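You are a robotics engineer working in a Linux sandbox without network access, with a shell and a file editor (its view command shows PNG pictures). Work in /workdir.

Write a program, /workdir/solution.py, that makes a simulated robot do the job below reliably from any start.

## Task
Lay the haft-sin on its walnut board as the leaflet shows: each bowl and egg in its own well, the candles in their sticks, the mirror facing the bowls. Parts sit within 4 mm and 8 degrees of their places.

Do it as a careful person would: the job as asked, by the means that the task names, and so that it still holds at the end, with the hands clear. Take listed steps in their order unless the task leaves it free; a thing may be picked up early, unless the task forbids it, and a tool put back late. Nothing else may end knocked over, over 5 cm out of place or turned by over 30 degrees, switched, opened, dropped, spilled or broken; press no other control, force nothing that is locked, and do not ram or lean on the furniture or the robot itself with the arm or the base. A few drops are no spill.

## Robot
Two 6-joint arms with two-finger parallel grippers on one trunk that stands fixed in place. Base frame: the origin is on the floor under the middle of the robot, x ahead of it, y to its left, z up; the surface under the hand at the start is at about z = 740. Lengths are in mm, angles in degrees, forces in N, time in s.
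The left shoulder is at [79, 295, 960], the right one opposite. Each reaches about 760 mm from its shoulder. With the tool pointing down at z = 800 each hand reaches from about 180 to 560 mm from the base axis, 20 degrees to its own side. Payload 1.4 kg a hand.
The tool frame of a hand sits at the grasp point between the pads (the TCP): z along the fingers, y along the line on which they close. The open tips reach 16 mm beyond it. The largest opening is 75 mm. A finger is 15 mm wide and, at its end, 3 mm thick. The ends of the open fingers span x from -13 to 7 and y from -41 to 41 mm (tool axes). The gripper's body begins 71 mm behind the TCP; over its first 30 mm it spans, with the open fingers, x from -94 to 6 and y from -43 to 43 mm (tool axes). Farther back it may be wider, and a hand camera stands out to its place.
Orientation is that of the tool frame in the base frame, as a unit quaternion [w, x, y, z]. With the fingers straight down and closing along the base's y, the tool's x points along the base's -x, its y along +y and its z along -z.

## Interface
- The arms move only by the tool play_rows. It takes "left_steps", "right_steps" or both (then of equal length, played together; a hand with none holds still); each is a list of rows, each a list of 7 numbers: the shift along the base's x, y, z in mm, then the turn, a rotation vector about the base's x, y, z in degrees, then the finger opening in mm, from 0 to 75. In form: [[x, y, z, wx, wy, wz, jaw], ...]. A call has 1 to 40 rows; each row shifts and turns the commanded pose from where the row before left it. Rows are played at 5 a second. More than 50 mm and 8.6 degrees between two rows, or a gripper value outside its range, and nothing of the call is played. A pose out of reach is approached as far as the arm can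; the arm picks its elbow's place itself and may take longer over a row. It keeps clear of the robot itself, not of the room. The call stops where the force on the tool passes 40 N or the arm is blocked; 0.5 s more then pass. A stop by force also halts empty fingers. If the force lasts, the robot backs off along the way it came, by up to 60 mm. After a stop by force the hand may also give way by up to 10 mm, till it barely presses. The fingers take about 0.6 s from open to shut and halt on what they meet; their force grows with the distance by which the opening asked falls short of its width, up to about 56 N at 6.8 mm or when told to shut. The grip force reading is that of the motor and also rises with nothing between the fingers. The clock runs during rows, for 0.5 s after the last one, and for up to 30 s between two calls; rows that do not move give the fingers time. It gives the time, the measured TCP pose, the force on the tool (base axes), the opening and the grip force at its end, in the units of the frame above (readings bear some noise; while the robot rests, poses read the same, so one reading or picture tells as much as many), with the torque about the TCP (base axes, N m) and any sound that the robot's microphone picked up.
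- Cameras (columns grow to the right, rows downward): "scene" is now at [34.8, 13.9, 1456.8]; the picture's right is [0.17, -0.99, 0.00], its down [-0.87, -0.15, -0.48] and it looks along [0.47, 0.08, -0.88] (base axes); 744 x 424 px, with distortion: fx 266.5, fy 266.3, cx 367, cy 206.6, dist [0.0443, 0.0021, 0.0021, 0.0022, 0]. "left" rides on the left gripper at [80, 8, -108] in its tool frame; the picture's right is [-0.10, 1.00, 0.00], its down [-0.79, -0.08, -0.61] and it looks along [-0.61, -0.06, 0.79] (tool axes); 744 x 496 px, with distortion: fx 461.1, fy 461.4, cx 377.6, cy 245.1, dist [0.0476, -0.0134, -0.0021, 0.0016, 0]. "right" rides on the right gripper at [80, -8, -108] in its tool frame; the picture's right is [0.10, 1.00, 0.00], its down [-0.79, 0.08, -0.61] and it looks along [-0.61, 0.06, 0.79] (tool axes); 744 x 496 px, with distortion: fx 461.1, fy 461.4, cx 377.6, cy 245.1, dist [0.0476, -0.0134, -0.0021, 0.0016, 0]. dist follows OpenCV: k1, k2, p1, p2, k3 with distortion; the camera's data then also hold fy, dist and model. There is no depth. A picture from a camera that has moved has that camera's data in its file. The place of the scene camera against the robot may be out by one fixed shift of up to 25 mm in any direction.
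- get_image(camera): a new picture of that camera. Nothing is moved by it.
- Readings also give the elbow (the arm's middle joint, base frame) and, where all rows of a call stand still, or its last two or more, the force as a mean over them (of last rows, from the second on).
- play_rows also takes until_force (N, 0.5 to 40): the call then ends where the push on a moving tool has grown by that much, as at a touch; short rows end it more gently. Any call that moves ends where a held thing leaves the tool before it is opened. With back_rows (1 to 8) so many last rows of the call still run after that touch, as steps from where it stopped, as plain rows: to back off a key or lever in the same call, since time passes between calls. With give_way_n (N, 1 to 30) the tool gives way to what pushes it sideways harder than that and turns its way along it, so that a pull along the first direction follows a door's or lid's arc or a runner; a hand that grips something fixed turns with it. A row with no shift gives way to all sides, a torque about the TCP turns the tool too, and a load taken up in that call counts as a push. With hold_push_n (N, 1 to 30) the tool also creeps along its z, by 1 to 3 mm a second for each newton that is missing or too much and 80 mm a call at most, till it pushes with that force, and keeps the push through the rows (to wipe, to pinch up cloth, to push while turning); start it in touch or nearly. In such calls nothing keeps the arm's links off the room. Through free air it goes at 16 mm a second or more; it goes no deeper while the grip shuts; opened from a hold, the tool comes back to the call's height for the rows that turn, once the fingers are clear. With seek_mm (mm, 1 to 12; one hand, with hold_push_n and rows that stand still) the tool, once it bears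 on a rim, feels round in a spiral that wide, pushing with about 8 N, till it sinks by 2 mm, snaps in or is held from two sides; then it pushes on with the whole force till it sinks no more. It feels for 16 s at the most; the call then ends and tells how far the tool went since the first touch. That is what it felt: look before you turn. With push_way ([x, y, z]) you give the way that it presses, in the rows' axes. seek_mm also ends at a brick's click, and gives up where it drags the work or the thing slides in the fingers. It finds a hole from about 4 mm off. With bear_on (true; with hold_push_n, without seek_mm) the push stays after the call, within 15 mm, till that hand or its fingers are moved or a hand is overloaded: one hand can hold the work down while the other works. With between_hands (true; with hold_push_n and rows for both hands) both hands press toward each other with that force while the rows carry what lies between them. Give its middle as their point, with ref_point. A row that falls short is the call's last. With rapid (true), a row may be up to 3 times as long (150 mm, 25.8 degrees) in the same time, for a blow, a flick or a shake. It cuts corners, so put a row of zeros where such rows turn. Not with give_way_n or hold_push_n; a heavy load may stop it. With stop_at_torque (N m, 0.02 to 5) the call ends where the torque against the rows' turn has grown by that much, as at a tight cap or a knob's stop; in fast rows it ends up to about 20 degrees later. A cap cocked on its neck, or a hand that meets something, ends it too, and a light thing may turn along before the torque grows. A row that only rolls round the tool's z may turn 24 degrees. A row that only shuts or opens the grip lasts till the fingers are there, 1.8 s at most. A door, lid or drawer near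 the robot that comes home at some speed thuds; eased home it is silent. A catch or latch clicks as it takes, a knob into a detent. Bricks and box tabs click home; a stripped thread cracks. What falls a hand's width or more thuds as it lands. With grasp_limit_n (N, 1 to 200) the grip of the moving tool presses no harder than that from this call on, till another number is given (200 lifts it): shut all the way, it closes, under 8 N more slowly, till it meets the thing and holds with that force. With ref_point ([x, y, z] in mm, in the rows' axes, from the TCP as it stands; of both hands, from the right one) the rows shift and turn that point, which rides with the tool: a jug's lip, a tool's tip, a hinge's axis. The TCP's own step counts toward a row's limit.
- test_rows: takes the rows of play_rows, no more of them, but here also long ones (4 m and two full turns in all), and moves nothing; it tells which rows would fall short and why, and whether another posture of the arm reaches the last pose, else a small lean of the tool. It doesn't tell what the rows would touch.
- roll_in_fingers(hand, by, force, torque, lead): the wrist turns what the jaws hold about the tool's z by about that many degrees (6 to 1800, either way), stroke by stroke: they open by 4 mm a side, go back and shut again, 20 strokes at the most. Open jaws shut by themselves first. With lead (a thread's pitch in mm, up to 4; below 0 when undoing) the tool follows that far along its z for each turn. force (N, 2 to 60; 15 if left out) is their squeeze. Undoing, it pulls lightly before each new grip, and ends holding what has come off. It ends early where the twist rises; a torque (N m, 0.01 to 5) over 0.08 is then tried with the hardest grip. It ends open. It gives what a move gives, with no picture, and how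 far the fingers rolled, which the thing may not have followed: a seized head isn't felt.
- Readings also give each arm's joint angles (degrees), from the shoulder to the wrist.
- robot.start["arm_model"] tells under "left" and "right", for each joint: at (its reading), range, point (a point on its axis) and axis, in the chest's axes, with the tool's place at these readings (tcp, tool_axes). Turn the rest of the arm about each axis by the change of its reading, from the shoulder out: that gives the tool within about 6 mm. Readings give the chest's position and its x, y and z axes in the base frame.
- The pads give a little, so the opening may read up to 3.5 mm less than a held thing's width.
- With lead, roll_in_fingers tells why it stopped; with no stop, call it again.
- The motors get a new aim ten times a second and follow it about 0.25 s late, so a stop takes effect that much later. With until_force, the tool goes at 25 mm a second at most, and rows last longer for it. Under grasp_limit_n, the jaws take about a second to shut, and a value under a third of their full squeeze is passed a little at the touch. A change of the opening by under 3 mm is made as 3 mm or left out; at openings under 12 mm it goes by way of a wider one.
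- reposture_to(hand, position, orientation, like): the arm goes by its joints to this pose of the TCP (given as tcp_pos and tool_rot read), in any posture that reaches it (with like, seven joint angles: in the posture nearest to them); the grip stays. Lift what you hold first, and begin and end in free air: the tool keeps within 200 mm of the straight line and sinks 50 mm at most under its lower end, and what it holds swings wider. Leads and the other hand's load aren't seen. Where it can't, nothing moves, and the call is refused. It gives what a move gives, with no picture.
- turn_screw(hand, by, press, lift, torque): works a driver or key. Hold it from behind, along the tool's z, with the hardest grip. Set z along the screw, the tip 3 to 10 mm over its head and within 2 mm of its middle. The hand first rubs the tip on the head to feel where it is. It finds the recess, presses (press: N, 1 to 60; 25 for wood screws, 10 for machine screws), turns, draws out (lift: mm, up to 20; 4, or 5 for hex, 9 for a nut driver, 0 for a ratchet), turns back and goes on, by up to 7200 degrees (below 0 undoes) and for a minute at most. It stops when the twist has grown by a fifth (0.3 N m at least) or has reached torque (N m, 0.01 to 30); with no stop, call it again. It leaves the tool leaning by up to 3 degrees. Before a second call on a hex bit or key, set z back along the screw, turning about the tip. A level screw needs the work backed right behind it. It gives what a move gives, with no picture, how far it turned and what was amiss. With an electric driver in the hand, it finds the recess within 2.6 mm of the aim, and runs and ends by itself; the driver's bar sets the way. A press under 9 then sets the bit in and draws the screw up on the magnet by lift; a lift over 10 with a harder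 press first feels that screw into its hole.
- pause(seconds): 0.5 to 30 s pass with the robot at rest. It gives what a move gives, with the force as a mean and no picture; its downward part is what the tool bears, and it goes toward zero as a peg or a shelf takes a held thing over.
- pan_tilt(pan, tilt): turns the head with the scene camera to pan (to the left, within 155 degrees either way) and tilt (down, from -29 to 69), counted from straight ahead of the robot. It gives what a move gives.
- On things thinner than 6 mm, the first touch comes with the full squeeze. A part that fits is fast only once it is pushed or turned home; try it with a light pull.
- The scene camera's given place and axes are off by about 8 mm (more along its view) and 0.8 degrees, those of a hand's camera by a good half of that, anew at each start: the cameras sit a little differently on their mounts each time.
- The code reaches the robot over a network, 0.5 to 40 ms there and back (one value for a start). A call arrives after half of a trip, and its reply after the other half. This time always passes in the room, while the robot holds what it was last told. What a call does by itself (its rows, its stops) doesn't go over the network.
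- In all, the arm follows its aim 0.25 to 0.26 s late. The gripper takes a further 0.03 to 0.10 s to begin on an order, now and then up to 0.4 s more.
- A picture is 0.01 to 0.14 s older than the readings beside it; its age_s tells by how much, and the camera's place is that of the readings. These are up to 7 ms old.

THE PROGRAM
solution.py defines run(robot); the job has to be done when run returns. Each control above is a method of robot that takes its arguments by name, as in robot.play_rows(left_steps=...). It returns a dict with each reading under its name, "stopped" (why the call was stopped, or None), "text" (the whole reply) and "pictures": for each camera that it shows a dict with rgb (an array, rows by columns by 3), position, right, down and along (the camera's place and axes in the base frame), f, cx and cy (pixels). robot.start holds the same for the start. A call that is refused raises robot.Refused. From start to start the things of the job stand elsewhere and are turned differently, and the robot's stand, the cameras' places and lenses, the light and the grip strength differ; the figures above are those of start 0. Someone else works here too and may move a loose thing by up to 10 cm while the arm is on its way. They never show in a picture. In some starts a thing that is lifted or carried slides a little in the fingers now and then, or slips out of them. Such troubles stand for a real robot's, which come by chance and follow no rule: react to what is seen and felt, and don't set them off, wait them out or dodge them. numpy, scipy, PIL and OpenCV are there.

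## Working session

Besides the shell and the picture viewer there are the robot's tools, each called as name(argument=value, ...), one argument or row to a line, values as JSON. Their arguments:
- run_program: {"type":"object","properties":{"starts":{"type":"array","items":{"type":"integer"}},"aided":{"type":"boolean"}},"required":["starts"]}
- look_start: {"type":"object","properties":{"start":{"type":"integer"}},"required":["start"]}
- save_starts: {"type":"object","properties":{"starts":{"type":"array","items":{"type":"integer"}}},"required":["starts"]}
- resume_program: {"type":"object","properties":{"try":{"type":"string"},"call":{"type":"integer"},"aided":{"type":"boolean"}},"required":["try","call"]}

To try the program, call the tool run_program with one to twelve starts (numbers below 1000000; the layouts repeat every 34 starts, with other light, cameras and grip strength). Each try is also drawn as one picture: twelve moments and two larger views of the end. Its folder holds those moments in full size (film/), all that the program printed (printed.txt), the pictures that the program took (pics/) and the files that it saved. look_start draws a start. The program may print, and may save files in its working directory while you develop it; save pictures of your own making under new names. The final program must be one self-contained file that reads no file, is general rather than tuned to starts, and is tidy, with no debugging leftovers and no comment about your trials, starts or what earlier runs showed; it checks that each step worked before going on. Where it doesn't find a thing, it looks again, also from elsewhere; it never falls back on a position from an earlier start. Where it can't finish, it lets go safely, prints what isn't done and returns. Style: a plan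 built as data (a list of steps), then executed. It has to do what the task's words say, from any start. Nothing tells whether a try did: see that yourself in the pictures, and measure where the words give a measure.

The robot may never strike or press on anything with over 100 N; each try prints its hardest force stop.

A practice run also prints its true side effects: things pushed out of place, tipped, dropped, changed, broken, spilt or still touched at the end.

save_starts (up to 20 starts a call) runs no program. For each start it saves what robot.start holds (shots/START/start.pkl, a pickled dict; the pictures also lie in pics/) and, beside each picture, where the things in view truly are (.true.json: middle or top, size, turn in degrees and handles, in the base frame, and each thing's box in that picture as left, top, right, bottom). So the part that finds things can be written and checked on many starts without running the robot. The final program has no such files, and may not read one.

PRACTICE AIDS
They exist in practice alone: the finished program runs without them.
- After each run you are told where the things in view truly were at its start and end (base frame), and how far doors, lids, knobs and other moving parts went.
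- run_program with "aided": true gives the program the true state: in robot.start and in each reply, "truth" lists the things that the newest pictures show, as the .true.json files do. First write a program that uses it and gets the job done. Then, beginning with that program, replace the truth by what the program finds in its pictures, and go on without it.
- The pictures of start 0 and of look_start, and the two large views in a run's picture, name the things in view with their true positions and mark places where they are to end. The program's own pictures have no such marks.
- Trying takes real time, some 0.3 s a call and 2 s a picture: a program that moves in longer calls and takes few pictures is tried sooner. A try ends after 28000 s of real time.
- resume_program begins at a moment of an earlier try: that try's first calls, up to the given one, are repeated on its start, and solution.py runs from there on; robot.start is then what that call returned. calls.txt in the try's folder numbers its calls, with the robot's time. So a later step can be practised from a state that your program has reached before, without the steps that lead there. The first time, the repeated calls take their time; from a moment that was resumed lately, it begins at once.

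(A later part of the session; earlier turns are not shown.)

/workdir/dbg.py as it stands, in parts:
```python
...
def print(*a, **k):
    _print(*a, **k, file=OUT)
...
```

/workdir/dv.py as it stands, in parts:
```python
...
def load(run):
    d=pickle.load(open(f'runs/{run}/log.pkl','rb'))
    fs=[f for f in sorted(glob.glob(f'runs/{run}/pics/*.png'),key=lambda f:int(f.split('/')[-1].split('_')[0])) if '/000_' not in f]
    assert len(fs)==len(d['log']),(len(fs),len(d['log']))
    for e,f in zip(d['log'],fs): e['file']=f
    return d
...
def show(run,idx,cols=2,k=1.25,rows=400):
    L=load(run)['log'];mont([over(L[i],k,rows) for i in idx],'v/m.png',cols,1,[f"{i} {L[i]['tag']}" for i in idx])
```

```bash
cd /workdir && cat dbg.py dv.py mont.py; cat plantest.py
```

```text
import pickle, traceback, time
np.set_printoptions(precision=1, suppress=True, linewidth=200)
LOG = []
STATE = {}
OUT = open('log.txt', 'w', buffering=1)
_print = print
def print(*a, **k):
    _print(*a, **k, file=OUT)
KIND = {'garlic bowl': 'garlic', 'sumac bowl': 'sumac', 'coin bowl': 'coins', 'oleaster bowl': 'senjed', 'apple bowl': 'apple', 'sprout bowl': 'sprouts', 'pudding bowl': 'samanu', 'pink painted egg ornament': 'pink egg', 'yellow painted egg ornament': 'yellow egg', 'brass candlestick': 'stick', 'red candle': 'candle', 'brass mirror foot': 'foot', 'arched mirror': 'mirror'}
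def note(what, name, d=None, *more):
    print(what, name, *([] if d is None else [d[:3], d[3:] / DEG]), *[round(float(m), 2) if not isinstance(m, str) else m for m in more])
import sys
def record(job, arm, view, seen):
    f = sys._getframe(2); tag = f.f_code.co_name; tag += ' ' + (f.f_locals['part'].kind if 'part' in f.f_locals else '')
    pic = STATE['reply']['pictures'][arm.name if arm else 'scene']
    P = lambda p: (p.p, p.R)
    LOG.append(dict(cam=arm.name if arm else 'scene', tag=tag, pic={k: x for k, x in pic.items() if k != 'rgb'}, p=view.pose.p, R=view.pose.R, fingers=[P(f) for f in view.fingers],
        truth=STATE['reply'].get('truth'), tracked=bool(seen), board=job.table and P(job.table.pose), things=job.table and [(t.kind, *P(t.pose)) for t in job.table.things()],
        load=arm and arm.load and job.table.things().index(arm.load), tool=arm and P(arm.pose()), q=arm and arm.q, lean=arm and arm.lean, width=arm and arm.width, call=STATE['calls']))
    if arm: note(f'#{len(LOG)-1} c{STATE["calls"]}', tag, *([view.pose - view.predicted, seen[2]] if seen else []))
class Spy:
    def __init__(s, robot): s.r = robot; STATE['calls'] = 0; STATE['play'] = []
    def __getattr__(s, n):
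        f = getattr(s.r, n)
        if n in ('start', 'Refused') or not callable(f): return f
        def g(**k):
            STATE['calls'] += 1; r = f(**k)
            if n == 'get_image': STATE['reply'] = r
            else:
                STATE['time'] = r.get('time_s')
                STATE['play'].append((STATE['calls'], n, k, {a: b for a, b in r.items() if a not in ('pictures', 'truth')}))
                if r.get('stopped'): print('STOPPED', STATE['calls'], r['stopped'])
                for key in r:
                    if 'sound' in key and r[key]: print('SOUND', STATE['calls'], r[key])
            return r
        return g
def true_parts(job, entries):
    T = []
    for e in entries[::-1]:
        for t in e['truth']:
            if not any(u['name'] == t['name'] and norm(np.subtract(u['centre'], t['centre'])) < 3 for u in T): T.append(t)
    B = [t for e in LOG for t in e['truth'] if 'board' in t['name']][-1]
    to = job.table.pose @ Pose.upright(np.array(B['centre']) + [0, 0, 11], (B['yaw'] + 90) * DEG).inv()
    return [(KIND[t['name']], to @ Pose.upright([*t['centre'][:2], t['foot_top_z'][0]], (t['yaw'] + 90) * DEG), t) for t in T if t['name'] in KIND]
if 'survey' not in globals():
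    def survey(job, views):
        for k, pose, t in true_parts(job, LOG):
            job.table.parts.append(Part(k, pose))
            if k in ('candle', 'mirror'): job.table.holders.append(Part(k + ' holder', pose))
    def relocate(job, views, part):
        found = [(pose, t) for k, pose, t in true_parts(job, LOG[-2:]) if k == part.kind and not any(p is not part and p.kind == k and norm(p.pose.p - pose.p) < 12 for p in job.table.parts)]
        print('RELOCATE', part.kind, part.pose.p, [t for _, t in found])
        if not found or found[0][1]['tilt'] > 20: return False
        job.table.move(part, found[0][0]); return True
_run = run
def run(robot):
    try: _run(Spy(robot))
    except Exception: print(traceback.format_exc())
    finally:
        pickle.dump(dict(log=LOG, play=STATE['play'], start={k: v for k, v in robot.start.items() if k != 'pictures'} | {'pictures': {c: {a: b for a, b in p.items() if a != 'rgb'} for c, p in robot.start['pictures'].items()}}), open('log.pkl', 'wb')); print('calls', STATE['calls'], 'pics', len(LOG), 'time', STATE.get('time'), 'cpu', round(time.process_time()))
import sys,glob,pickle,json,os
from mont import mont
exec(''.join(open(f).read() for f in sorted(glob.glob('/workdir/src/*.py'))))
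np.set_printoptions(precision=2,suppress=True,linewidth=200)
def load(run):
    d=pickle.load(open(f'runs/{run}/log.pkl','rb'))
    fs=[f for f in sorted(glob.glob(f'runs/{run}/pics/*.png'),key=lambda f:int(f.split('/')[-1].split('_')[0])) if '/000_' not in f]
    assert len(fs)==len(d['log']),(len(fs),len(d['log']))
    for e,f in zip(d['log'],fs): e['file']=f
    return d
def view(e): return View(dict(e['pic'],rgb=cv2.imread(e['file'])[:,:,::-1].copy()),Pose(e["p"],e["R"]),[Pose(*f) for f in e.get("fingers",())])
def rect(v,c,half,z0,z1,s=8,side=None,step=10,up=UP):
    c=np.array(c,float)
    if side is None: side=unit(np.cross(c-v.pose.p,UP))
    a,b=np.meshgrid(np.arange(-half*s,half*s)/s,z1-np.arange((z1-z0)*s)/s)
    uv=v.project(c+a[...,None]*side+b[...,None]*up).astype(np.float32)
    im=cv2.remap(v.rgb[:,:,::-1],uv,None,cv2.INTER_CUBIC).copy();o=im.copy()
    for x in range(-half//step*step,half,step): cv2.line(o,((x+half)*s,0),((x+half)*s,9999),(0,255,0));cv2.putText(im,str(x),((x+half)*s,12),0,.45,(0,0,255),1)
    for z in range(z0//step*step,z1,step): cv2.line(o,(0,(z1-z)*s),(9999,(z1-z)*s),(0,255,0));cv2.putText(im,str(z),(0,(z1-z)*s),0,.45,(0,0,255),1)
    return cv2.addWeighted(im,.65,o,.35,0)
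def truth(d,n,k=0):
    t=[t for t in d['truth'] if n in t['name']][k];return np.array([*t['centre'][:2],744.])
def arms(d,s):
    class Rb: start=pickle.load(open(f'shots/{s}/start.pkl','rb'))
    A={h:Arm(Rb,h) for h in('left','right')}
    for h,a in A.items(): a.cal=d['cal'][h];a.camera_design=Pose(*d['design'][h])
    return A
KIND={'garlic bowl':'garlic','sumac bowl':'sumac','coin bowl':'coins','oleaster bowl':'senjed','apple bowl':'apple','sprout bowl':'sprouts','pudding bowl':'samanu','pink painted egg ornament':'pink egg','yellow painted egg ornament':'yellow egg','brass candlestick':'stick','red candle':'candle','brass mirror foot':'foot','arched mirror':'mirror'}
def tpose(t):
    k=KIND[t['name']];return Pose.upright([*t['centre'][:2],t['foot_top_z'][0]],(t['yaw']+90)*DEG if k in('foot','mirror') else 0)
def things(e): return [Part(k,Pose(p,R)) for k,p,R in e['things'] or ()]
def dots(im,uv,col,r=1.):
    for u in uv:
        if np.abs(u).max()<5000: cv2.circle(im,(int(u[0]*16),int(u[1]*16)),int(16*r),col,-1,cv2.LINE_AA,4)
def crop(v,shape,pose,others=(),S=460,col=(0,255,0),pad=8):
    _,uv,n=outline(v,shape,pose,others);al=v.project(pose(shape.points));c=(al.min(0)+al.max(0))/2;h=(al.max(0)-al.min(0)).max()/2+pad;k=S/2/h
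    im=cv2.warpAffine(v.rgb[:,:,::-1],np.array([[k,0,S/2-c[0]*k],[0,k,S/2-c[1]*k]]),(S,S),flags=cv2.INTER_CUBIC).copy()
    dots(im,(uv-c)*k+S/2,col);return im
def over(e,k=1.25,rows=400,T=None,flip=False):
    v=view(e);im=cv2.resize(v.rgb[:rows,:,::-1],None,fx=k,fy=k,interpolation=cv2.INTER_CUBIC).copy();T=T or things(e);o=(k-1)/2
    if e['board']:
        uv=v.project(Pose(*e['board'])(MARKS[0]));dots(im,uv[v.at(v.cover(T,0),uv)==0]*k+o,(255,255,0),.8)
    for t in T: dots(im,outline(v,t.shape,t.pose,[u for u in T if u is not t])[1]*k+o,(0,255,0),.7)
    return im
def show(run,idx,cols=2,k=1.25,rows=400):
    L=load(run)['log'];mont([over(L[i],k,rows) for i in idx],'v/m.png',cols,1,[f"{i} {L[i]['tag']}" for i in idx])
import sys,cv2,numpy as np
def mont(files,out,cols=3,scale=1.0,labels=None):
    ims=[cv2.imread(f) if isinstance(f,str) else f for f in files]
    h=max(i.shape[0] for i in ims); w=max(i.shape[1] for i in ims)
    rows=(len(ims)+cols-1)//cols
    M=np.zeros((rows*h,cols*w,3),np.uint8)
    for k,i in enumerate(ims):
        M[k//cols*h:k//cols*h+i.shape[0],k%cols*w:k%cols*w+i.shape[1]]=i
        if labels: cv2.putText(M,str(labels[k]),(k%cols*w+5,k//cols*h+20),0,0.7,(0,255,255),2)
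    if scale!=1: M=cv2.resize(M,None,fx=scale,fy=scale,interpolation=cv2.INTER_AREA if scale<1 else cv2.INTER_CUBIC)
    cv2.imwrite(out,M)
if __name__=='__main__':
    mont(sys.argv[4:],sys.argv[1],int(sys.argv[2]),float(sys.argv[3]),labels=[f.split('/')[-1][:-4] for f in sys.argv[4:]])
from dv import *
import time
def world(s):
    class Rb: start=pickle.load(open(f'shots/{s}/start.pkl','rb'))
    T=[]
    for c in('scene','left','right'):
        j=json.load(open(f'shots/{s}/pics/000_{c}.true.json'));j=j if isinstance(j,list) else j['things']
        for t in j:
            if not any(u['name']==t['name'] and u['centre']==t['centre'] for u in T): T.append(t)
    B=[t for t in T if 'board' in t['name']][0];tb=Table(Pose.upright(np.array(B['centre'])+[0,0,11],(B['yaw']+90)*DEG))
    for t in T:
        if t['name'] in KIND:
            k=KIND[t['name']];tb.parts.append(Part(k,tpose(t)))
            if k in('candle','mirror'): tb.holders.append(Part(k+' holder',tpose(t)))
    return tb,[Arm(Rb,h) for h in('left','right')]
for s in range(int(sys.argv[1]),34,2):
    tb,A=world(s);t0=time.time();P={};o=[]
    for n,k in [('left stick','stick'),('right stick','stick'),('foot','foot'),('lc','candle'),('rc','candle'),('mirror','mirror')]+[(k,k) for k in('apple','sprouts','samanu','pink egg','yellow egg','garlic','sumac','coins','senjed')]:
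        if n in WELLS: seat=Seat(n,tb,Pose((*WELLS[n],-8)),8)
        elif n=='foot': seat=Seat(n,tb,Pose((81.5,0,-8)),8)
        elif k=='candle': seat=Seat(n,P['left stick' if n=='lc' else 'right stick'],Pose((0,0,50)),18)
        else: seat=Seat(n,P['foot'],Pose((0,0,7)),17)
        c=[p for p in tb.parts if p.kind==k and not p.seat]
        if not c: continue
        def stops(p):
            if k=='mirror': return []
            if k=='candle': return [Seat('via',P['right stick'],Pose((0,0,50)),18)] if n=='lc' else []
            S=[Seat('via',tb,Pose((x,y,0)),0) for x,y in((-38,0),(-38,80),(-38,-80),(-72,0),(-72,80),(-72,-80))]
            return [q for q in S if tb.load_clearance(p.shape,q.pose.raised(10),tb.obstacles(p))>8]
        (cost,leg),p=min(((plan_route(tb,A,p,seat,stops(p)),p) for p in c),key=lambda r:r[0][0])
        txt=lambda l:f"{l.arm.name[0]}{l.pitch/DEG:.0f}" if l.arm else 'NONE'
        t=txt(leg)
        if leg.arm and leg.seat is not seat:
            p.pose=leg.seat.pose;t+='>'+txt(plan_route(tb,A,p,seat,[])[1])
        p.pose=seat.pose;p.seat=seat;P[n]=p;o.append(f"{n[:3]}:{t}"+(f"({cost:.0f})" if cost>22 else ''))
    print(s,*o,f'{time.time()-t0:.0f}s',flush=True)
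```

```bash
cd /workdir && ls runs && ls runs/016_start5 && grep -n "==\|trying\|Not done\|STOPPED\|SOUND\|RELOC" runs/016_start5/log.txt | cut -c1-200
```

```text
002_start1
004_start0
005_start1
006_start0
006_start33
006_start8
007_start33
008_start0
008_start2
008_start33
009_start0
010_start0
011_start0
012_start0
013_start0
014_start33
015_start0
016_start0
016_start33
016_start5
calls.txt
film
film.png
log.pkl
log.txt
pics
printed.txt
solution.py
20:== left stick left 35 left stick 2
49:== right stick right 30 right stick 1
74:== foot right 45 foot 30
214:foot: the foot doesn't go into its place; trying again
229:== foot right 35 stopover 38
252:== foot left 20 foot 7
285:== left candle left 45 left candle 5
319:== right candle right 35 right candle 2
465:right candle: the candle doesn't go into its place; trying again
538:== right candle right 35 right candle 2
541:right candle: the candle isn't where it was; trying again
544:RELOCATE candle [ 555.6 -324.3  744.1] [{'name': 'red candle', 'centre': [544.0, -311.0, 763.0], 'size': [16.0, 16.0, 85.0], 'yaw': -105.0, 'tilt': 92, 'foot_top_z': [752.0, 774.0]}]
546:RELOCATE candle [ 555.6 -324.3  744.1] [{'name': 'red candle', 'centre': [544.0, -311.0, 763.0], 'size': [16.0, 16.0, 85.0], 'yaw': -105.0, 'tilt': 92, 'foot_top_z': [752.0, 774.0]}]
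548:RELOCATE candle [ 555.6 -324.3  744.1] [{'name': 'red candle', 'centre': [544.0, -311.0, 763.0], 'size': [16.0, 16.0, 85.0], 'yaw': -105.0, 'tilt': 92, 'foot_top_z': [752.0, 774.0]}]
550:RELOCATE candle [ 555.6 -324.3  744.1] [{'name': 'red candle', 'centre': [544.0, -311.0, 763.0], 'size': [16.0, 16.0, 85.0], 'yaw': -105.0, 'tilt': 92, 'foot_top_z': [752.0, 774.0]}]
551:Not done: right candle (the candle can't be found)
552:== mirror right 50 mirror 13
555:mirror: the mirror isn't where it was; trying again
558:RELOCATE mirror [ 569.6 -238.5  744. ] [{'name': 'arched mirror', 'centre': [485.0, -238.0, 801.0], 'size': [58.0, 8.0, 114.0], 'yaw': -96.0, 'tilt': 5, 'foot_top_z': [744.0, 858.0]}]
559:== mirror right 55 mirror 9
606:mirror: the mirror didn't stay in its place; trying again
609:RELOCATE mirror [571.  72. 761.] [{'name': 'arched mirror', 'centre': [611.0, 92.0, 764.0], 'size': [58.0, 8.0, 114.0], 'yaw': -89.0, 'tilt': 68, 'foot_top_z': [739.0, 789.0]}]
611:RELOCATE mirror [571.  72. 761.] [{'name': 'arched mirror', 'centre': [611.0, 92.0, 764.0], 'size': [58.0, 8.0, 114.0], 'yaw': -89.0, 'tilt': 68, 'foot_top_z': [739.0, 789.0]}]
613:RELOCATE mirror [571.  72. 761.] [{'name': 'arched mirror', 'centre': [611.0, 92.0, 764.0], 'size': [58.0, 8.0, 114.0], 'yaw': -89.0, 'tilt': 68, 'foot_top_z': [739.0, 789.0]}]
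615:RELOCATE mirror [571.  72. 761.] [{'name': 'arched mirror', 'centre': [611.0, 92.0, 764.0], 'size': [58.0, 8.0, 114.0], 'yaw': -89.0, 'tilt': 68, 'foot_top_z': [739.0, 789.0]}]
616:Not done: mirror (the mirror can't be found)
617:== apple left 30 apple 2
642:== sprouts left 25 sprouts 1
669:== samanu left 15 samanu 0
694:== pink egg left 45 pink egg 10
697:pink egg: the pink egg isn't where it was; trying again
700:RELOCATE pink egg [ 397.7 -285.5  744. ] [{'name': 'pink painted egg ornament', 'centre': [301.0, -283.0, 776.0], 'size': [39.0, 39.0, 63.0], 'yaw': -93.0, 'tilt': 0, 'foot_top_z': [744.0, 807.0]}
701:== pink egg left 40 pink egg 5
731:== yellow egg left 25 yellow egg 1
734:yellow egg: the yellow egg isn't where it was; trying again
737:RELOCATE yellow egg [ 399.5 -185.5  744. ] [{'name': 'yellow painted egg ornament', 'centre': [337.0, -184.0, 762.0], 'size': [39.0, 39.0, 63.0], 'yaw': -93.0, 'tilt': 81, 'foot_top_z': [736.0, 78
739:RELOCATE yellow egg [ 399.5 -185.5  744. ] [{'name': 'yellow painted egg ornament', 'centre': [337.0, -184.0, 762.0], 'size': [39.0, 39.0, 63.0], 'yaw': -93.0, 'tilt': 81, 'foot_top_z': [736.0, 78
741:RELOCATE yellow egg [ 399.5 -185.5  744. ] [{'name': 'yellow painted egg ornament', 'centre': [337.0, -184.0, 762.0], 'size': [39.0, 39.0, 63.0], 'yaw': -93.0, 'tilt': 81, 'foot_top_z': [736.0, 78
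743:RELOCATE yellow egg [ 399.5 -185.5  744. ] [{'name': 'yellow painted egg ornament', 'centre': [337.0, -184.0, 762.0], 'size': [39.0, 39.0, 63.0], 'yaw': -93.0, 'tilt': 81, 'foot_top_z': [736.0, 78
744:Not done: yellow egg (the yellow egg can't be found)
745:== garlic left 15 garlic 0
770:== sumac left 15 sumac 0
799:== coins left 15 coins 0
827:== senjed left 15 senjed 0
```

```bash
cd /workdir && grep -n "==\|trying\|Not done\|STOPPED\|SOUND\|RELOC" runs/016_start0/log.txt | cut -c1-200; grep -n "==\|trying\|Not done\|STOPPED\|SOUND\|RELOC" runs/016_start33/log.txt | cut -c1-200
```

```text
20:== left stick left 20 left stick 0
44:== right stick right 15 right stick 0
75:== foot right 35 foot 9
111:== left candle left 35 left candle 2
143:== right candle right 20 right candle 0
289:right candle: the candle doesn't go into its place; trying again
323:== right candle right 20 right candle 0
326:right candle: the candle isn't where it was; trying again
329:RELOCATE candle [ 498.9 -284.1  743.9] [{'name': 'red candle', 'centre': [479.0, -303.0, 759.0], 'size': [16.0, 16.0, 85.0], 'yaw': -87.0, 'tilt': 89, 'foot_top_z': [749.0, 768.0]}]
331:RELOCATE candle [ 498.9 -284.1  743.9] [{'name': 'red candle', 'centre': [479.0, -303.0, 759.0], 'size': [16.0, 16.0, 85.0], 'yaw': -87.0, 'tilt': 89, 'foot_top_z': [749.0, 768.0]}]
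333:RELOCATE candle [ 498.9 -284.1  743.9] [{'name': 'red candle', 'centre': [479.0, -303.0, 759.0], 'size': [16.0, 16.0, 85.0], 'yaw': -87.0, 'tilt': 89, 'foot_top_z': [749.0, 768.0]}]
335:RELOCATE candle [ 498.9 -284.1  743.9] [{'name': 'red candle', 'centre': [479.0, -303.0, 759.0], 'size': [16.0, 16.0, 85.0], 'yaw': -87.0, 'tilt': 89, 'foot_top_z': [749.0, 768.0]}]
336:Not done: right candle (the candle can't be found)
337:== mirror right 40 mirror 5
340:mirror: the mirror isn't where it was; trying again
343:RELOCATE mirror [ 516. -203.  744.] [{'name': 'arched mirror', 'centre': [440.0, -346.0, 801.0], 'size': [58.0, 8.0, 114.0], 'yaw': -114.0, 'tilt': 5, 'foot_top_z': [744.0, 858.0]}]
344:== mirror right 40 mirror 19
483:== apple left 30 apple 2
508:== sprouts left 25 sprouts 1
536:== samanu left 15 samanu 1
561:== pink egg left 35 pink egg 4
564:pink egg: the pink egg isn't where it was; trying again
567:RELOCATE pink egg [ 343. -246.  744.] [{'name': 'pink painted egg ornament', 'centre': [274.0, -325.0, 776.0], 'size': [39.0, 39.0, 63.0], 'yaw': -113.0, 'tilt': 0, 'foot_top_z': [744.0, 807.0]}]
568:== pink egg left 45 pink egg 8
574:STOPPED 714 stopped in row 5 (left hand): the arm was blocked; the commanded pose is now the measured one
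575:pink egg: the left arm was stopped: stopped in row 5 (left hand): the arm was blocked; the commanded pose is now the measured one; trying again
592:== pink egg left 45 pink egg 8
595:STOPPED 741 stopped in row 3 (left hand): the arm was blocked; the commanded pose is now the measured one
596:pink egg: the left arm was stopped: stopped in row 3 (left hand): the arm was blocked; the commanded pose is now the measured one; trying again
597:STOPPED 742 stopped in row 8 (left hand): the arm was blocked; the commanded pose is now the measured one
598:Not done: pink egg (the left arm was stopped: stopped in row 8 (left hand): the arm was blocked; the commanded pose is now the measured one)
599:== yellow egg left 15 yellow egg 0
602:yellow egg: the yellow egg isn't where it was; trying again
605:RELOCATE yellow egg [ 347. -146.  744.] [{'name': 'yellow painted egg ornament', 'centre': [313.0, -233.0, 776.0], 'size': [39.0, 39.0, 63.0], 'yaw': -113.0, 'tilt': 0, 'foot_top_z': [744.0, 807.0
606:== yellow egg right 15 yellow egg 0
719:yellow egg: the yellow egg doesn't go into its place; trying again
734:== yellow egg right 15 yellow egg 0
813:== garlic left 15 garlic 0
838:== sumac left 15 sumac 0
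864:== coins left 15 coins 0
868:coins: the grip missed the coins; trying again
871:RELOCATE coins [513.6 404.1 744. ] [{'name': 'coin bowl', 'centre': [455.0, 454.0, 766.0], 'size': [54.0, 54.0, 45.0], 'yaw': -78.0, 'tilt': 0, 'foot_top_z': [744.0, 789.0]}]
872:== coins left 15 coins 0
897:== senjed left 15 senjed 0
20:== left stick right 30 left stick 1
45:== right stick right 15 right stick 0
71:== foot right 10 foot 5
108:== left candle right 30 left candle 1
175:== right candle right 20 right candle 0
207:== mirror right 20 mirror 2
249:== apple left 30 apple 3
277:== sprouts left 25 sprouts 2
304:== samanu left 30 samanu 2
329:== pink egg right 20 pink egg 0
359:== yellow egg left 40 yellow egg 3
365:STOPPED 491 stopped in row 1 (left hand): the held thing left the tool; the commanded pose is now the measured one
366:yellow egg: the left arm was stopped: stopped in row 1 (left hand): the held thing left the tool; the commanded pose is now the measured one; trying again
369:RELOCATE yellow egg [ 341.7 -262.8  744.2] [{'name': 'yellow painted egg ornament', 'centre': [334.0, -273.0, 776.0], 'size': [39.0, 39.0, 63.0], 'yaw': -79.0, 'tilt': 0, 'foot_top_z': [744.0, 807
370:== yellow egg left 40 yellow egg 3
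402:== garlic left 15 garlic 0
428:== sumac left 15 sumac 0
454:== coins left 15 coins 0
495:== senjed left 15 senjed 0
```

```bash
cd /workdir && sed -n 74,130p runs/016_start5/log.txt | cut -c1-170; echo ....; sed -n 559,607p runs/016_start5/log.txt | cut -c1-170
```

```text
== foot right 45 foot 30
#32 c112 pick foot [0.2 2.1 1.5] [-0.1  0.  -0. ] 340.0
refit foot [-0.2 -0.1  0.1] [ 0.  -0.   0.3] 0.96
grasp foot [-0.4  0.2  0.3] [-0.5 -0.5  0.3] 1.07 49.8
#33 c117 pick foot [-1.4  0.5 -0.6] [ 0.2  0.2 -0.1] 67.0
gripped foot [0.2 2.5 0.3] [-0.  -0.   0.3] 0.82
#34 c120 aim foot [-2.9  0.   0.3] [-0.  -0.2  0.2] 85.0
hold foot [-0.5 -0.7 -1. ] [ 0.3 -0.3  0.1] 0.82
aim foot [-9.3 -0.7 -2.3] [ 1.2 -3.   1.9] 9.11
#35 c131 aim foot [-1.9 -3.  -0.6] [-0.2  0.1 -0.1] 77.0
hold foot [-1.1 -0.4 -0.7] [-0.1 -0.1  0. ] 0.82
aim foot [-0.4 -3.7 -1.9] [ 2.9 -3.5  0.5] 4.18
#36 c142 aim foot [-0.8 -2.8  0.2] [-0.1 -0.1 -0.2] 77.0
hold foot [-0.7 -0.2 -0.1] [-0.1 -0.2 -0.1] 0.82
aim foot [-0.3 -1.1 -0.6] [ 2.7 -3.6  0.8] 2.67
#37 c153 aim foot
hold foot [-0.3 -0.1  0.5] [-0.1  0.   0. ] 0.78
aim foot [ 0.7  2.6 -1.2] [ 2.5 -3.   0.8] 3.76
  lower  [0.9 0.4 6.1] [ 2.8 -3.4  0.5] 1.56 -2.8 -2.5 0.6
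  lower  [ 0.1 -0.1  2. ] [ 2.6 -3.1  0.6] 7.75 -2.1 -2.3 0.5
  slide  [2.6 2.8 7.6] [-0.   1.3  1.4] -1.3 1.4 1.2 -0.3
  slide  [ 9.   7.7 16.4] [ 1.  -0.6  2.1] 8.62 -1.6 0.1 2.0
  slide  [ 5.2  4.8 10.4] [0.  0.7 2.1] -18.29 2.8 3.7 -3.2
  slide  [-0.8 -0.5  7.6] [-0.9  1.8  2. ] 2.88 -3.8 -3.7 -1.2
  press  [ 1.2 -0.8  6.6] [-0.6  1.   0.8] 22.06 -2.3 -1.4 2.0
#38 c171 place foot [-1.6 -2.8  0.6] [ 0.1 -0.1 -0.2] 84.0
hold foot [ 0.3  0.1 -0.3] [ 0.   0.5 -0.3] 0.78
pressed foot [-0.7 -3.9  7.6] [-0.8  1.4  0.8] 7.63
#39 c173 aim foot [-2.1 -2.8 -0.3] [-0.1 -0.  -0.3] 83.0
hold foot [-0.3 -0.2 -0.3] [-0.   0.1 -0.1] 0.77
aim foot [-0.  -3.6 -8.3] [ 1.6 -3.2  0.7] 4.35
#40 c184 aim foot [-2.7 -2.4 -0.5] [ 0.1 -0.1 -0.2] 74.0
hold foot [-0.7 -0.1 -0.2] [-0.2 -0.5  0.1] 0.87
aim foot [0.6 1.7 2. ] [ 3.3 -3.9  0.9] 3.03
#41 c195 aim foot [-1.7 -2.3  2.4] [ 0.4 -0.6 -0.4] 64.0
hold foot [-0.2 -0.1  0. ] [-0.1  0.1  0. ] 0.89
aim foot [ 2.  -0.6 -1.9] [ 3.1 -4.1  0.5] 3.78
#42 c206 aim foot [-0.7 -3.1 -1.7] [-0.1 -0.5 -0.2] 57.0
hold foot [ 0.1 -0.2 -0.1] [ 0.  -0.1 -0.1] 0.85
aim foot [-2.8 -4.3 -9.1] [ 1.6 -2.9  0.9] 4.31
  lower  [1.1 1.  1.9] [ 3.6 -4.1  0.8] -4.84 -4.3 -3.0 -1.4
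  lower  [1.7 1.9 0.3] [ 3.5 -4.1  0.9] 3.09 -1.5 -3.6 -0.4
  lower  [2.6 2.7 3.2] [ 3.8 -4.4  0.9] 9.74 -1.6 -0.6 -0.7
  slide  [ 0.6  0.6 14.2] [0.4 0.6 1.7] 9.69 -1.6 -0.1 -0.5
  slide  [ 1.2  1.  12. ] [0.3 0.5 2. ] 7.53 -2.0 -1.0 -0.3
  slide  [1.2 2.1 9.2] [0.5 0.5 2.3] 5.43 -2.8 -2.3 -0.4
  slide  [ 2.6  3.5 10.4] [0.7 0.3 2.3] 6.26 -1.6 -1.3 -1.0
  press  [0.8 1.4 6.2] [0.5 0.3 1.5] 11.42 -5.7 -5.0 0.8
#43 c225 place foot [-2.2 -3.4  0.9] [ 0.2 -0.1 -0.1] 83.0
hold foot [-0.2  0.   0.2] [-0.  -0.3  0. ] 0.73
pressed foot [-1.   1.1  7.8] [0.8 0.4 1.5] 7.85
#44 c227 aim foot [-2.4 -3.1 -0.1] [-0.1  0.1 -0.2] 84.0
hold foot [-0.1 -0.2 -0. ] [-0.   0.3 -0.2] 0.72
aim foot [-3.4  0.  -8.5] [ 2.8 -3.3  1.5] 4.5
#45 c238 aim foot
hold foot [-0.4  0.   0.2] [-0.1 -0.5  0.1] 0.89
aim foot [ 2.3  3.3 -0.5] [ 3.2 -4.3  1. ] 5.12
....
== mirror right 55 mirror 9
#129 c808 pick mirror
refit mirror [-5.7 -0.7 -1.1] [0.  0.  0.1] 0.59
grasp mirror [ 0.  -0.4  1.2] [ 0.3 -0.4  0.4] 1.11 57.6
#130 c813 pick mirror
gripped mirror [ 1.4 -1.7 -0.5] [ 1.2 -0.3  1.2] 0.46
#131 c816 aim mirror
hold mirror [ 1.5 -0.7 -5. ] [ 0.3  4.3 -0.1] 0.34
hold mirror [ 1.6 -0.7 -5.3] [ 0.3  4.5 -0.1] 0.36
seat foot [ 0.8 -2.9 -0.5] [0. 0. 0.] 0.62
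aim mirror [-15.2   4.3   4.3] [2.8 5.9 0. ] 16.95
#132 c824 aim mirror
hold mirror [-0.   0.3  0. ] [-0.  -0.   0.2] 0.31
hold mirror [-0.   0.3 -0. ] [-0.  -0.   0.3] 0.3
seat foot [-0.1 -0.7 -1.8] [-0.  -0.   0.4] 0.96
aim mirror [ 0.3 -3.1 -1.1] [-0.7  0.8 -0.8] 3.05
#133 c830 aim mirror
hold mirror [ 0.3  0.2 -0.5] [-0.1  0.8  0.1] 0.35
hold mirror [ 0.3  0.3 -0.5] [-0.1  0.9  0.1] 0.35
seat foot [-0.3 -0.  -2. ] [-0.  -0.   0.4] 1.0
aim mirror [ 0.1  0.2 -0.6] [ 0.   1.1 -0.1] 0.72
  lower  [1.7 1.7 4.2] [ 0.4  0.7 -0.1] 0.0 -1.2 -0.5 0.0
  lower  [1.6 1.6 4.1] [ 0.4  0.7 -0.1] 0.0 -2.2 -1.8 -1.4
  lower  [1.4 1.5 3.9] [ 0.3  0.6 -0.1] 3.28 -0.4 -1.6 -0.5
  lower  [1.2 1.2 2.8] [ 0.2  0.7 -0.1] 4.38 -1.6 -0.8 0.0
  lower  [ 0.4  0.3 -1.7] [-0.1  1.1 -0.1] 2.05 -1.9 -2.4 0.8
  lower  [-0.2 -0.2 -4. ] [-0.2  1.2 -0.1] 1.79 -1.7 -3.2 0.3
  slide  [-1.2 -2.3  8.8] [-4.3  1.4 -0.1] 0.58 0.3 0.0 -0.1
  slide  [-1.9 -2.3  5.1] [-4.4  1.6 -0.1] -1.73 -0.4 -1.0 -0.1
  slide  [1.7 0.9 6.5] [-3.6  0.6 -0.3] 1.24 -0.5 -1.3 0.7
  slide  [0.4 1.7 2.8] [-3.7  0.6 -0.1] 1.02 -0.7 -1.7 0.5
  press  [-1.1  0.4 -0.6] [-2.8  1.  -0.9] 0.29 1.0 1.0 -0.6
  press  [-0.7  1.8 -1.7] [-1.8  1.3 -1.1] 0.65 0.0 1.1 0.3
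  press  [ 0.3  2.1 -3.3] [-1.2  1.4 -1. ] 0.26 0.4 1.9 -0.1
  press  [ 0.4  2.3 -3.6] [-1.1  1.4 -0.9] 1.44 0.6 0.2 -0.4
  press  [ 1.   1.9 -4.9] [-0.9  1.7 -0.7] 3.19 -1.0 0.1 0.9
#134 c846 place mirror [4.5 2.7 1.3] [ 0.1  0.2 -0. ] 36.0
hold mirror [2.1 0.1 0.2] [-0.1  0.6 -0.2] 0.34
hold mirror [-0.1  0.3  5.1] [-0.1 -3.2  0.1] 0.35
seat foot [-0.3 -0.3  0.2] [ 0.   0.  -0.1] 0.88
pressed mirror [ 9.6  5.9 -8.5] [-0.5 -1.3 -0.2] -8.78
#135 c850 confirm mirror
seated? mirror [-1.1  3.6  5.2] [-0.2 -0.9 -0. ] 0.25
#136 c852 look_at  [ 0.5  0.4 -0.2] [ 0.1 -0.1  0. ] 205.0
seated? mirror [-3.3  2.2 -2.4] [-0.9 -1.1 -0.3] 0.28
#137 c854 look_at  [ 1.1  0.3 -0.2] [ 0.1 -0.2  0.1] 179.0
seated? mirror [ 1.2 -6.   1.4] [-0.3 -1.6 -0.8] 0.31
mirror: the mirror didn't stay in its place; trying again
#138 c857 look_at  [ 0.5  0.  -0.1] [ 0.  -0.1  0.1] 312.0
```

```bash
cd /workdir && sed -n 606,665p runs/016_start0/log.txt | cut -c1-170; echo ....; sed -n 568,598p runs/016_start0/log.txt | cut -c1-170
```

```text
== yellow egg right 15 yellow egg 0
#138 c753 pick yellow egg [-0.3  0.  -0.2] [-0.2  0.1  0. ] 145.0
refit yellow egg [0.3 0.7 0.1] [-0.  0. -0.] 0.81
grasp yellow egg [ 1.5  0.3 -0.2] [ 0.1 -1.  -0.3] 1.5 36.9
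#139 c760 pick yellow egg [-1.5  0.7 -0.8] [-0.1  0.2  0. ] 65.0
gripped yellow egg [ 1.8  1.4 -1.9] [-0.3 -0.2  0.1] 0.7
#140 c763 aim yellow egg [-0.1 -0.4 -0.4] [-0.  -0.  -0.1] 366.0
hold yellow egg [-1.2 -0.4 -0.8] [ 0.2 -4.2 -0. ] 0.86
aim yellow egg [ 3.5 -4.1 14.4] [ 3.9 -3.6 -1.2] 9.42
#141 c774 aim yellow egg [-0.4  0.1 -0.4] [0.1 0.  0. ] 363.0
hold yellow egg [-0.4 -0.   0.2] [ 0.2 -0.4  0. ] 0.83
aim yellow egg [0.5 1.2 1.4] [ 2.1 -3.1 -0.7] 2.07
#142 c785 aim yellow egg [-0.1 -0.  -0.4] [-0.1 -0.1  0.1] 360.0
hold yellow egg [ 0.1 -0.  -0.1] [0.1 0.1 0. ] 0.84
aim yellow egg [2.  0.8 0.6] [ 1.  -2.1 -0.5] 2.19
#143 c793 aim yellow egg [ 0.1 -0.3 -0.3] [-0. -0. -0.] 361.0
hold yellow egg [ 0.1 -0.  -0. ] [ 0.1  0.1 -0. ] 0.84
aim yellow egg [ 0.6 -0.4  1.5] [ 0.7 -1.3 -0.5] 1.17
  lower  [1.8 0.3 4.6] [ 0.9 -1.6 -0.5] 3.91 0.0 -0.3 0.8
  lower  [ 0.3 -0.9  1. ] [ 0.7 -1.2 -0.6] 3.64 -0.6 0.1 1.2
  lower  [-0.7 -1.5 -2.7] [ 0.4 -0.9 -0.6] 2.85 0.1 -0.1 1.8
  press  [-0.9 -1.2  3.1] [ 0.4 -0.9 -0.5] 3.66 0.0 0.1 7.2
  press  [-0.4 -0.5  3. ] [ 0.4 -0.9 -0.4] 6.18 0.7 0.7 8.4
  press  [-0.2 -0.5  2.9] [ 0.4 -0.9 -0. ] 8.84 -0.1 0.6 11.3
  press  [-0.1 -0.4  2.7] [ 0.5 -1.  -0. ] 12.25 1.8 0.5 12.5
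#144 c801 place yellow egg [-0.3 -0.4  0.4] [-0.  -0.  -0.1] 343.0
hold yellow egg [ 0.2 -0.2 -0. ] [ 0.2  0.4 -0. ] 0.89
pressed yellow egg [-0.7 -1.5  3.3] [ 0.  -0.9 -0.1] 3.3
#145 c803 aim yellow egg [-0.3 -0.3 -0. ] [-0.1  0.1 -0. ] 384.0
hold yellow egg [-0.3  0.2 -0.1] [-0.3 -1.1  0.1] 0.86
aim yellow egg [-1.6 -1.9  5.4] [ 1.2 -1.5 -0.1] 5.33
#146 c812 aim yellow egg [-0.1 -0.4 -0.2] [-0.1 -0.1 -0. ] 354.0
hold yellow egg [ 0.2 -0.  -0. ] [ 0.1  0.5 -0. ] 0.79
aim yellow egg [ 0.6 -0.3  1. ] [ 0.9 -2.  -0.7] 1.28
  lower  [2.7 1.  5.9] [ 1.3 -2.6 -0.6] -0.77 -2.3 -1.8 0.7
  lower  [1.6 0.2 2.9] [ 1.1 -2.3 -0.7] 0.8 -1.0 -1.7 0.7
  lower  [1.5 0.1 2.7] [ 1.1 -2.3 -0.7] 4.89 -2.5 -1.3 3.1
  lower  [ 1.4 -0.1  2.5] [ 1.  -2.2 -0.6] 7.65 -1.5 -2.1 2.8
  press  [-0.4 -1.2  2.9] [ 0.7 -1.6 -0.6] 2.7 -2.2 -1.3 3.8
  press  [-0.  -0.6  2.8] [ 0.7 -1.6 -0.3] 5.56 -1.2 -1.0 6.1
  press  [ 0.  -0.7  2.6] [ 0.7 -1.6 -0.2] 8.03 -1.6 -2.0 6.8
  press  [ 0.1 -0.6  2.4] [ 0.7 -1.6 -0.2] 10.74 -2.5 -1.3 8.7
#147 c821 place yellow egg [-0.2  0.1  0.4] [ 0.  -0.1  0. ] 344.0
hold yellow egg [-0.5  0.  -0.1] [-0.  -0.7  0. ] 0.82
pressed yellow egg [-0.1 -0.3  3.4] [ 1.3 -2.  -0.1] 3.41
#148 c823 aim yellow egg [-0.2  0.1  0. ] [-0.   0.1  0. ] 386.0
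hold yellow egg [ 0.  -0.   0.1] [ 0.  -0.1  0. ] 0.83
aim yellow egg [-1.  -1.7  4.7] [ 1.6 -2.3 -0.2] 4.52
#149 c834 aim yellow egg [ 0.2 -0.2 -0.3] [-0.  -0.1  0. ] 353.0
hold yellow egg [0.1 0.  0.2] [0.  0.6 0. ] 0.85
aim yellow egg [ 1.5 -0.3 -0.9] [ 0.7 -1.7 -0.6] 2.1
#150 c838 aim yellow egg [-0.3  0.1 -0.2] [ 0.   0.1 -0. ] 383.0
hold yellow egg [-0.  -0.  -0.1] [ 0.  -0.1  0. ] 0.89
aim yellow egg [-0.9  0.5  0.2] [ 0.9 -1.1 -0.5] 1.26
  lower  [0.9 1.7 3.8] [ 1.2 -1.5 -0.5] -0.79 -4.0 -1.6 0.7
  lower  [0.7 1.8 3.5] [ 1.2 -1.5 -0.5] 1.46 -2.2 -1.1 0.6
  lower  [0.4 1.5 2.8] [ 1.2 -1.4 -0.6] 3.8 -2.0 -2.1 3.1
  lower  [0.4 1.5 2.8] [ 1.2 -1.4 -0.6] 6.69 -1.6 -1.0 5.1
  lower  [0.4 1.3 2.6] [ 1.2 -1.4 -0.6] 9.5 -1.9 -1.4 6.8
  press  [ 0.6  1.1 10.3] [ 1.1 -1.4 -0.5] 12.01 -0.5 0.2 10.9
....
== pink egg left 45 pink egg 8
#128 c705 pick pink egg
refit pink egg [-0.5  4.1  0.4] [ 0.  0. -0.] 0.73
grasp pink egg [ 0.6  1.3 -0.5] [-0.1 -0.2  0.3] 1.3 36.3
#129 c713 pick pink egg
gripped pink egg [-0.3  1.5  0.6] [ 0.1  0.2 -0.1] 0.7
STOPPED 714 stopped in row 5 (left hand): the arm was blocked; the commanded pose is now the measured one
pink egg: the left arm was stopped: stopped in row 5 (left hand): the arm was blocked; the commanded pose is now the measured one; trying again
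#130 c717 aim pink egg
hold pink egg [-2.7 -0.3  2.4] [ 0.2 -4.9 -0.1] 0.79
aim stopover [ 2.5 -1.3 12.1] [-4.  -1.2  0. ] 4.94
#131 c720 aim pink egg
hold pink egg [-0.8 -0.1  0.8] [ 0.3 -2.7 -0.2] 0.75
aim stopover [ 1.5 -0.6 -1.2] [-6.4 -1.7 -0.6] 4.03
#132 c726 aim pink egg
hold pink egg [-0.4 -0.   0.3] [ 0.1 -1.  -0.1] 0.81
aim stopover [ 0.5 -0.2  0.9] [-6.2 -1.9 -1.3] 3.38
  lower  [ 0.5 -0.1  2.2] [-6.2 -1.9 -1.2] 2.36 -2.2 8.1 0.4
  lower  [ 0.6 -0.3  2. ] [-6.2 -1.9 -1.1] 4.24 -0.6 -1.3 -0.3
  lower  [0.5 0.3 0.7] [-6.  -1.8 -1.1] 6.57 -0.7 3.0 0.4
  lower  [ 0.2  0.7 -0.6] [-6.  -1.8 -1.2] 8.63 -2.5 6.7 1.7
#133 c731 place pink egg
hold pink egg [-0. -0. -0.] [-0.  -0.4 -0. ] 0.8
pressed stopover [ 0.2  0.7 -0.6] [-6.3 -1.9 -1.2] -0.55
== pink egg left 45 pink egg 8
#134 c736 pick pink egg
refit pink egg [-0.9  7.1  0.2] [ 0.  0. -0.] 0.77
STOPPED 741 stopped in row 3 (left hand): the arm was blocked; the commanded pose is now the measured one
pink egg: the left arm was stopped: stopped in row 3 (left hand): the arm was blocked; the commanded pose is now the measured one; trying again
STOPPED 742 stopped in row 8 (left hand): the arm was blocked; the commanded pose is now the measured one
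Not done: pink egg (the left arm was stopped: stopped in row 8 (left hand): the arm was blocked; the commanded pose is now the measured one)
```

```bash
cd /workdir && export OMP_NUM_THREADS=1 && cat sv.py && python3 -c "
from dv import *
d=load('016_start5')
for c,n,k,r in d['play']:
    if 118<=c<=172: print(c,np.delete(r['right_joint angles'],2),np.array(r['right_tcp_pos']),len(k['right_steps']),np.array(k['right_steps']).sum(0)[:6], r['text'][:80].replace('\n',' ') if 'short' in r['text'] or 'reach' in r['text'] else '')
"
```

```text
from dv import *
def replay(run,s):
    d=pickle.load(open(f'runs/{run}/log.pkl','rb'))
    class Rb: start=pickle.load(open(f'shots/{s%34}/start.pkl','rb'))
    if 'start' in d: Rb.start=d['start']
    A={h:Arm(Rb,h) for h in('left','right')}
    cmd={h:a.chain(a.q)[0] for h,a in A.items()}
    out=[]
    for c,n,k,r in d['play']:
        if n!='play_rows': continue
        for h,a in A.items():
            if h+'_steps' in k:
                qs=[]
                for row in k[h+'_steps']:
                    cmd[h]=cmd[h].moved(np.r_[row[:3],np.array(row[3:6])*DEG]); qs.append(a.link_angles(cmd[h].p,cmd[h].R))
                b=a.q;a.read(r)
                if r['stopped']: cmd[h]=a.chain(a.q)[0]
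                out.append(dict(c=c,h=h,cmd=np.array(qs),before=b,q=a.q,force=a.force,r=r,k=k,arm=a))
    return out
if __name__=='__main__':
    run=sys.argv[1];s=int(run.split('start')[1])
    for e in replay(run,s):
        if int(sys.argv[2])<=e['c']<=int(sys.argv[3]):
            print(e['c'],e['h'][0],len(e['cmd']),'q',(e['q']/DEG).round(0),'moved',(e['q']-e['before'])/DEG,'ahead',(e['cmd'][-1]-e['q'])/DEG,e['force'])
118 [  2.3  34.5 112.8   8.   56.5 -43.1] [ 476.1 -216.9  782.4] 5 [ 7.39 -0.34 44.43  0.04 -1.64 -0.02] 
119 [ 43.1  73.1  37.8  38.4 117.5  31.5] [542.8  74.8 786.1] 24 [ 57.36 290.57 -27.77 -13.13  -4.8  -51.31] 
121 [ 42.2  73.7  36.9  37.4 116.5  32.1] [552.3  74.6 786.8] 4 [10.3   3.67  5.72  3.31 -0.67 -0.6 ] 
122 [ 42.2  73.7  37.   37.4 116.6  32.3] [552.2  74.3 786.6] 5 [-4.1  -8.75 -0.17 -2.49  0.66 -1.07] 
123 [ 42.2  73.7  36.9  37.6 116.6  32.3] [551.8  73.5 786. ] 2 [ 0.26 -0.07  1.21 -0.21 -0.24 -0.17] 
124 [ 42.2  74.   36.3  38.3 116.8  32.7] [551.2  72.8 785.9] 2 [ 1.88  1.12  6.29  0.24 -0.69 -0.2 ] 
125 [ 42.2  74.3  35.6  38.5 116.9  32.4] [552.2  72.7 786.4] 3 [ 5.61  3.84  7.21  0.22 -1.58  1.06] 
126 [ 42.2  74.5  35.2  38.8 116.9  32.4] [552.6  73.  786.5] 2 [ 0.26  0.14  2.45 -0.06 -0.14  0.01] 
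127 [ 42.4  74.5  35.2  39.5 117.3  32.3] [549.9  71.9 785.5] 4 [-6.91 -0.86 -0.98 -1.24  1.14  0.38] 
128 [ 42.2  74.5  35.1  39.6 116.7  32.4] [550.2  71.6 785.4] 5 [4.31 7.98 2.5  3.8  0.2  0.12] 
129 [ 42.1  74.5  35.1  39.  116.7  32.4] [551.6  72.7 786.2] 2 [ 2.55  1.98  3.4   0.39 -0.76  0.02] 
130 [ 42.3  74.2  35.7  38.4 116.7  32.4] [551.8  74.4 787.1] 3 [ 0.75  0.79  3.46 -0.72 -1.16 -0.44] 
132 [ 42.5  74.9  34.3  39.1 116.7  32.3] [551.2  76.9 786.8] 3 [-3.52  2.86 -9.76 -0.87  0.52  1.21] 
133 [ 42.5  75.3  33.4  39.5 116.7  32.3] [551.9  77.4 787. ] 2 [-0.54  1.2   3.9   0.   -0.26 -0.09] 
134 [ 42.7  74.9  34.1  39.6 116.8  32.3] [549.1  77.5 787.2] 5 [-3.92 -1.43 15.11 -0.47  0.31 -0.  ] 
135 [ 42.7  75.2  32.9  40.1 116.7  32.3] [550.8  79.  790.3] 4 [ 6.44  3.73  2.98  1.31 -1.46 -0.25] 
136 [ 42.7  75.1  33.2  39.7 116.8  32.3] [551.4  79.8 790.3] 5 [ -3.43  -4.43 -26.29  -1.04   1.65  -0.75] 
137 [ 42.7  74.8  33.8  39.3 116.8  32.3] [551.2  79.4 790.6] 4 [-4.85 -6.11 -4.48 -1.58  1.45 -0.03] 
138 [ 42.7  75.6  31.6  40.3 116.8  32.3] [553.4  81.2 793.6] 2 [ 0.29 -0.93 -1.37 -0.22  0.05 -0.01] 
139 [ 42.6  75.1  33.7  39.9 116.9  32.3] [549.3  77.1 787.3] 3 [-5.44 -5.84 -9.94 -1.3   1.47 -0.29] 
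140 [ 42.6  76.   32.   40.6 116.8  32.3] [551.4  77.9 787.5] 5 [10.06  8.41 12.67  2.3  -2.68  0.04] 
141 [ 42.7  75.5  32.8  40.1 117.   32.3] [550.8  78.1 788. ] 5 [-5.54 -3.39  2.05 -1.22  1.15 -0.06] 
143 [ 42.7  75.7  32.8  40.8 116.9  32.4] [548.4  76.9 785.7] 5 [-3.45  6.04 -2.87  1.79  1.54  1.16] 
144 [ 42.6  76.7  30.6  41.6 116.7  32.5] [550.3  78.5 786.2] 4 [ 7.14  6.65  8.62  1.98 -1.84 -0.11] 
145 [ 42.7  76.3  31.4  41.5 116.8  32.6] [548.9  77.9 786.2] 5 [-2.55 -6.34 11.95 -1.77 -0.12 -0.9 ] 
146 [ 42.7  76.7  30.4  42.  116.8  32.8] [549.6  78.5 786.6] 4 [ 5.95  5.08  2.74  1.37 -1.38  0.2 ] 
147 [ 42.7  77.9  28.5  43.  116.8  32.7] [549.8  78.6 783.4] 3 [ 0.62 -0.6  -1.61 -0.66  0.02  0.86] 
148 [ 42.7  77.5  28.5  43.3 116.8  32.6] [549.8  79.  788.1] 6 [-5.4  -4.78  6.6  -1.63  0.97 -0.12] 
149 [ 42.7  77.5  28.5  43.3 116.8  32.7] [549.8  79.2 788.1] 3 [ 3.97  4.48 -1.45  1.86 -0.78 -0.8 ] 
150 [ 42.7  77.2  29.2  42.9 116.8  32.7] [549.7  78.8 788.1] 2 [ 0.32  0.1  -2.62  0.01  0.14  0.15] 
151 [ 42.7  78.   27.5  43.8 116.8  32.7] [550.3  79.3 787.8] 4 [ -2.79  -2.81 -20.2   -1.08   1.27   0.11] 
152 [ 42.7  78.7  26.1  44.5 116.8  32.7] [551.1  79.6 787.8] 2 [-0.07 -0.24  2.42  0.    0.08  0.08] 
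154 [ 42.5  79.6  25.1  46.6 116.9  32.7] [547.6  72.7 781.8] 6 [  0.9  -10.02  14.24  -1.14   0.21  -1.35] 
155 [ 42.6  78.5  27.1  45.7 117.2  32.8] [546.2  73.5 783.4] 3 [ 1.62  7.64 10.98  1.09 -1.55  0.15] 
156 [ 42.4  78.   27.3  45.  117.2  32.9] [549.8  73.4 787.3] 3 [ 6.6  -1.61  4.66  0.83 -0.99 -0.59] 
157 [ 42.6  77.3  28.5  43.5 117.2  32.8] [550.9  77.8 790.3] 3 [-2.72  3.84 -3.1  -0.62  0.18  1.49] 
158 [ 42.4  78.2  26.5  44.5 117.2  32.7] [553.   76.6 790.7] 3 [ -1.4   -6.97 -16.07  -1.39   1.35  -0.33] 
159 [ 42.6  77.3  28.2  44.  117.2  32.7] [550.2  76.3 790.5] 3 [ -7.64  -1.66 -10.95  -0.79   1.54  -0.55] 
160 [ 42.5  78.9  25.8  44.4 117.2  32.9] [553.8  77.3 787.6] 4 [ 7.26  3.1   2.    1.59 -1.28 -0.23] 
161 [ 42.7  78.   26.4  45.7 117.2  32.6] [548.9  75.6 791.4] 5 [-5.45 -0.8  15.23 -1.39  0.38  1.2 ] 
162 [ 42.5  77.9  27.1  45.4 117.1  32.7] [549.3  73.6 789.2] 4 [  0.3    2.75 -16.1    1.96   1.39  -0.18] 
163 [ 42.4  79.1  24.1  46.3 117.1  32.9] [552.7  76.9 792.8] 2 [ 1.47  2.22  0.3   0.57 -0.41 -0.06] 
164 [ 42.4  76.1  30.8  42.4 117.1  32.8] [551.   75.1 790.6] 3 [ -3.44  -3.85 -10.93  -1.29   1.     0.01] 
165 [ 42.5  76.6  30.6  42.4 117.1  32.8] [550.1  74.7 786. ] 3 [ -3.16  -3.48 -10.65  -1.01   0.78   0.03] 
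166 [ 42.4  79.8  25.7  43.  116.4  32. ] [554.7  80.3 780.5] 5 [ 7.68  6.9   3.08  1.34 -1.48  1.78] 
167 [ 42.4  77.9  28.7  39.3 116.4  31.1] [560.6  85.1 788.8] 2 [-0.03  0.95 -1.5  -0.02 -0.03  0.32] 
168 [ 42.4  80.   25.1  42.6 116.3  31.1] [557.2  82.4 783. ] 7 [ 6.12  4.74 42.59  1.59 -2.5   0.34] 
169 [ 42.5  77.9  29.2  42.1 116.5  31.3] [551.8  76.9 781.3] 6 [-10.32 -14.3  -42.76  -3.75   3.14  -2.18] 
170 [ 42.6  78.1  29.5  41.3 117.7  32.3] [553.1  77.2 779.9] 6 [ -6.6   -2.37 -22.15  -0.75   0.61  -1.02] 
172 [ 42.6  77.6  30.1  41.1 117.9  32.3] [553.3  76.4 781.3] 4 [ 8.55  7.35 55.7   2.2  -2.45  1.06] 
```

```bash
cd /workdir && export OMP_NUM_THREADS=1 && python3 -c "
from dv import *
ims=[];lab=[]
for run in('016_start5','016_start33','016_start0'):
    L=load(run)['log']
    for i,e in enumerate(L):
        if 'mirror' in e['tag']: print(run,i,e['tag'],e['tracked'])
show('016_start5',[129,130,131,134],2,1.3,496)
"
```

```text
016_start5 126 pick mirror False
016_start5 129 pick mirror False
016_start5 130 pick mirror False
016_start5 131 aim mirror False
016_start5 132 aim mirror False
016_start5 133 aim mirror False
016_start5 134 place mirror True
016_start5 135 confirm mirror False
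016_start33 58 pick mirror False
016_start33 59 pick mirror False
016_start33 60 aim mirror True
016_start33 61 aim mirror True
016_start33 62 aim mirror True
016_start33 63 aim mirror True
016_start33 64 place mirror True
016_start33 65 confirm mirror True
016_start0 83 pick mirror True
016_start0 86 pick mirror False
016_start0 87 pick mirror False
016_start0 88 aim mirror True
016_start0 89 aim mirror True
016_start0 90 aim mirror True
016_start0 91 aim mirror True
016_start0 92 place mirror True
016_start0 93 aim mirror True
016_start0 94 aim mirror True
016_start0 95 aim mirror True
016_start0 96 place mirror True
016_start0 97 aim mirror True
016_start0 98 aim mirror True
016_start0 99 aim mirror True
016_start0 100 place mirror True
016_start0 101 aim mirror True
016_start0 102 aim mirror True
016_start0 103 aim mirror True
016_start0 104 place mirror True
016_start0 105 confirm mirror True
```

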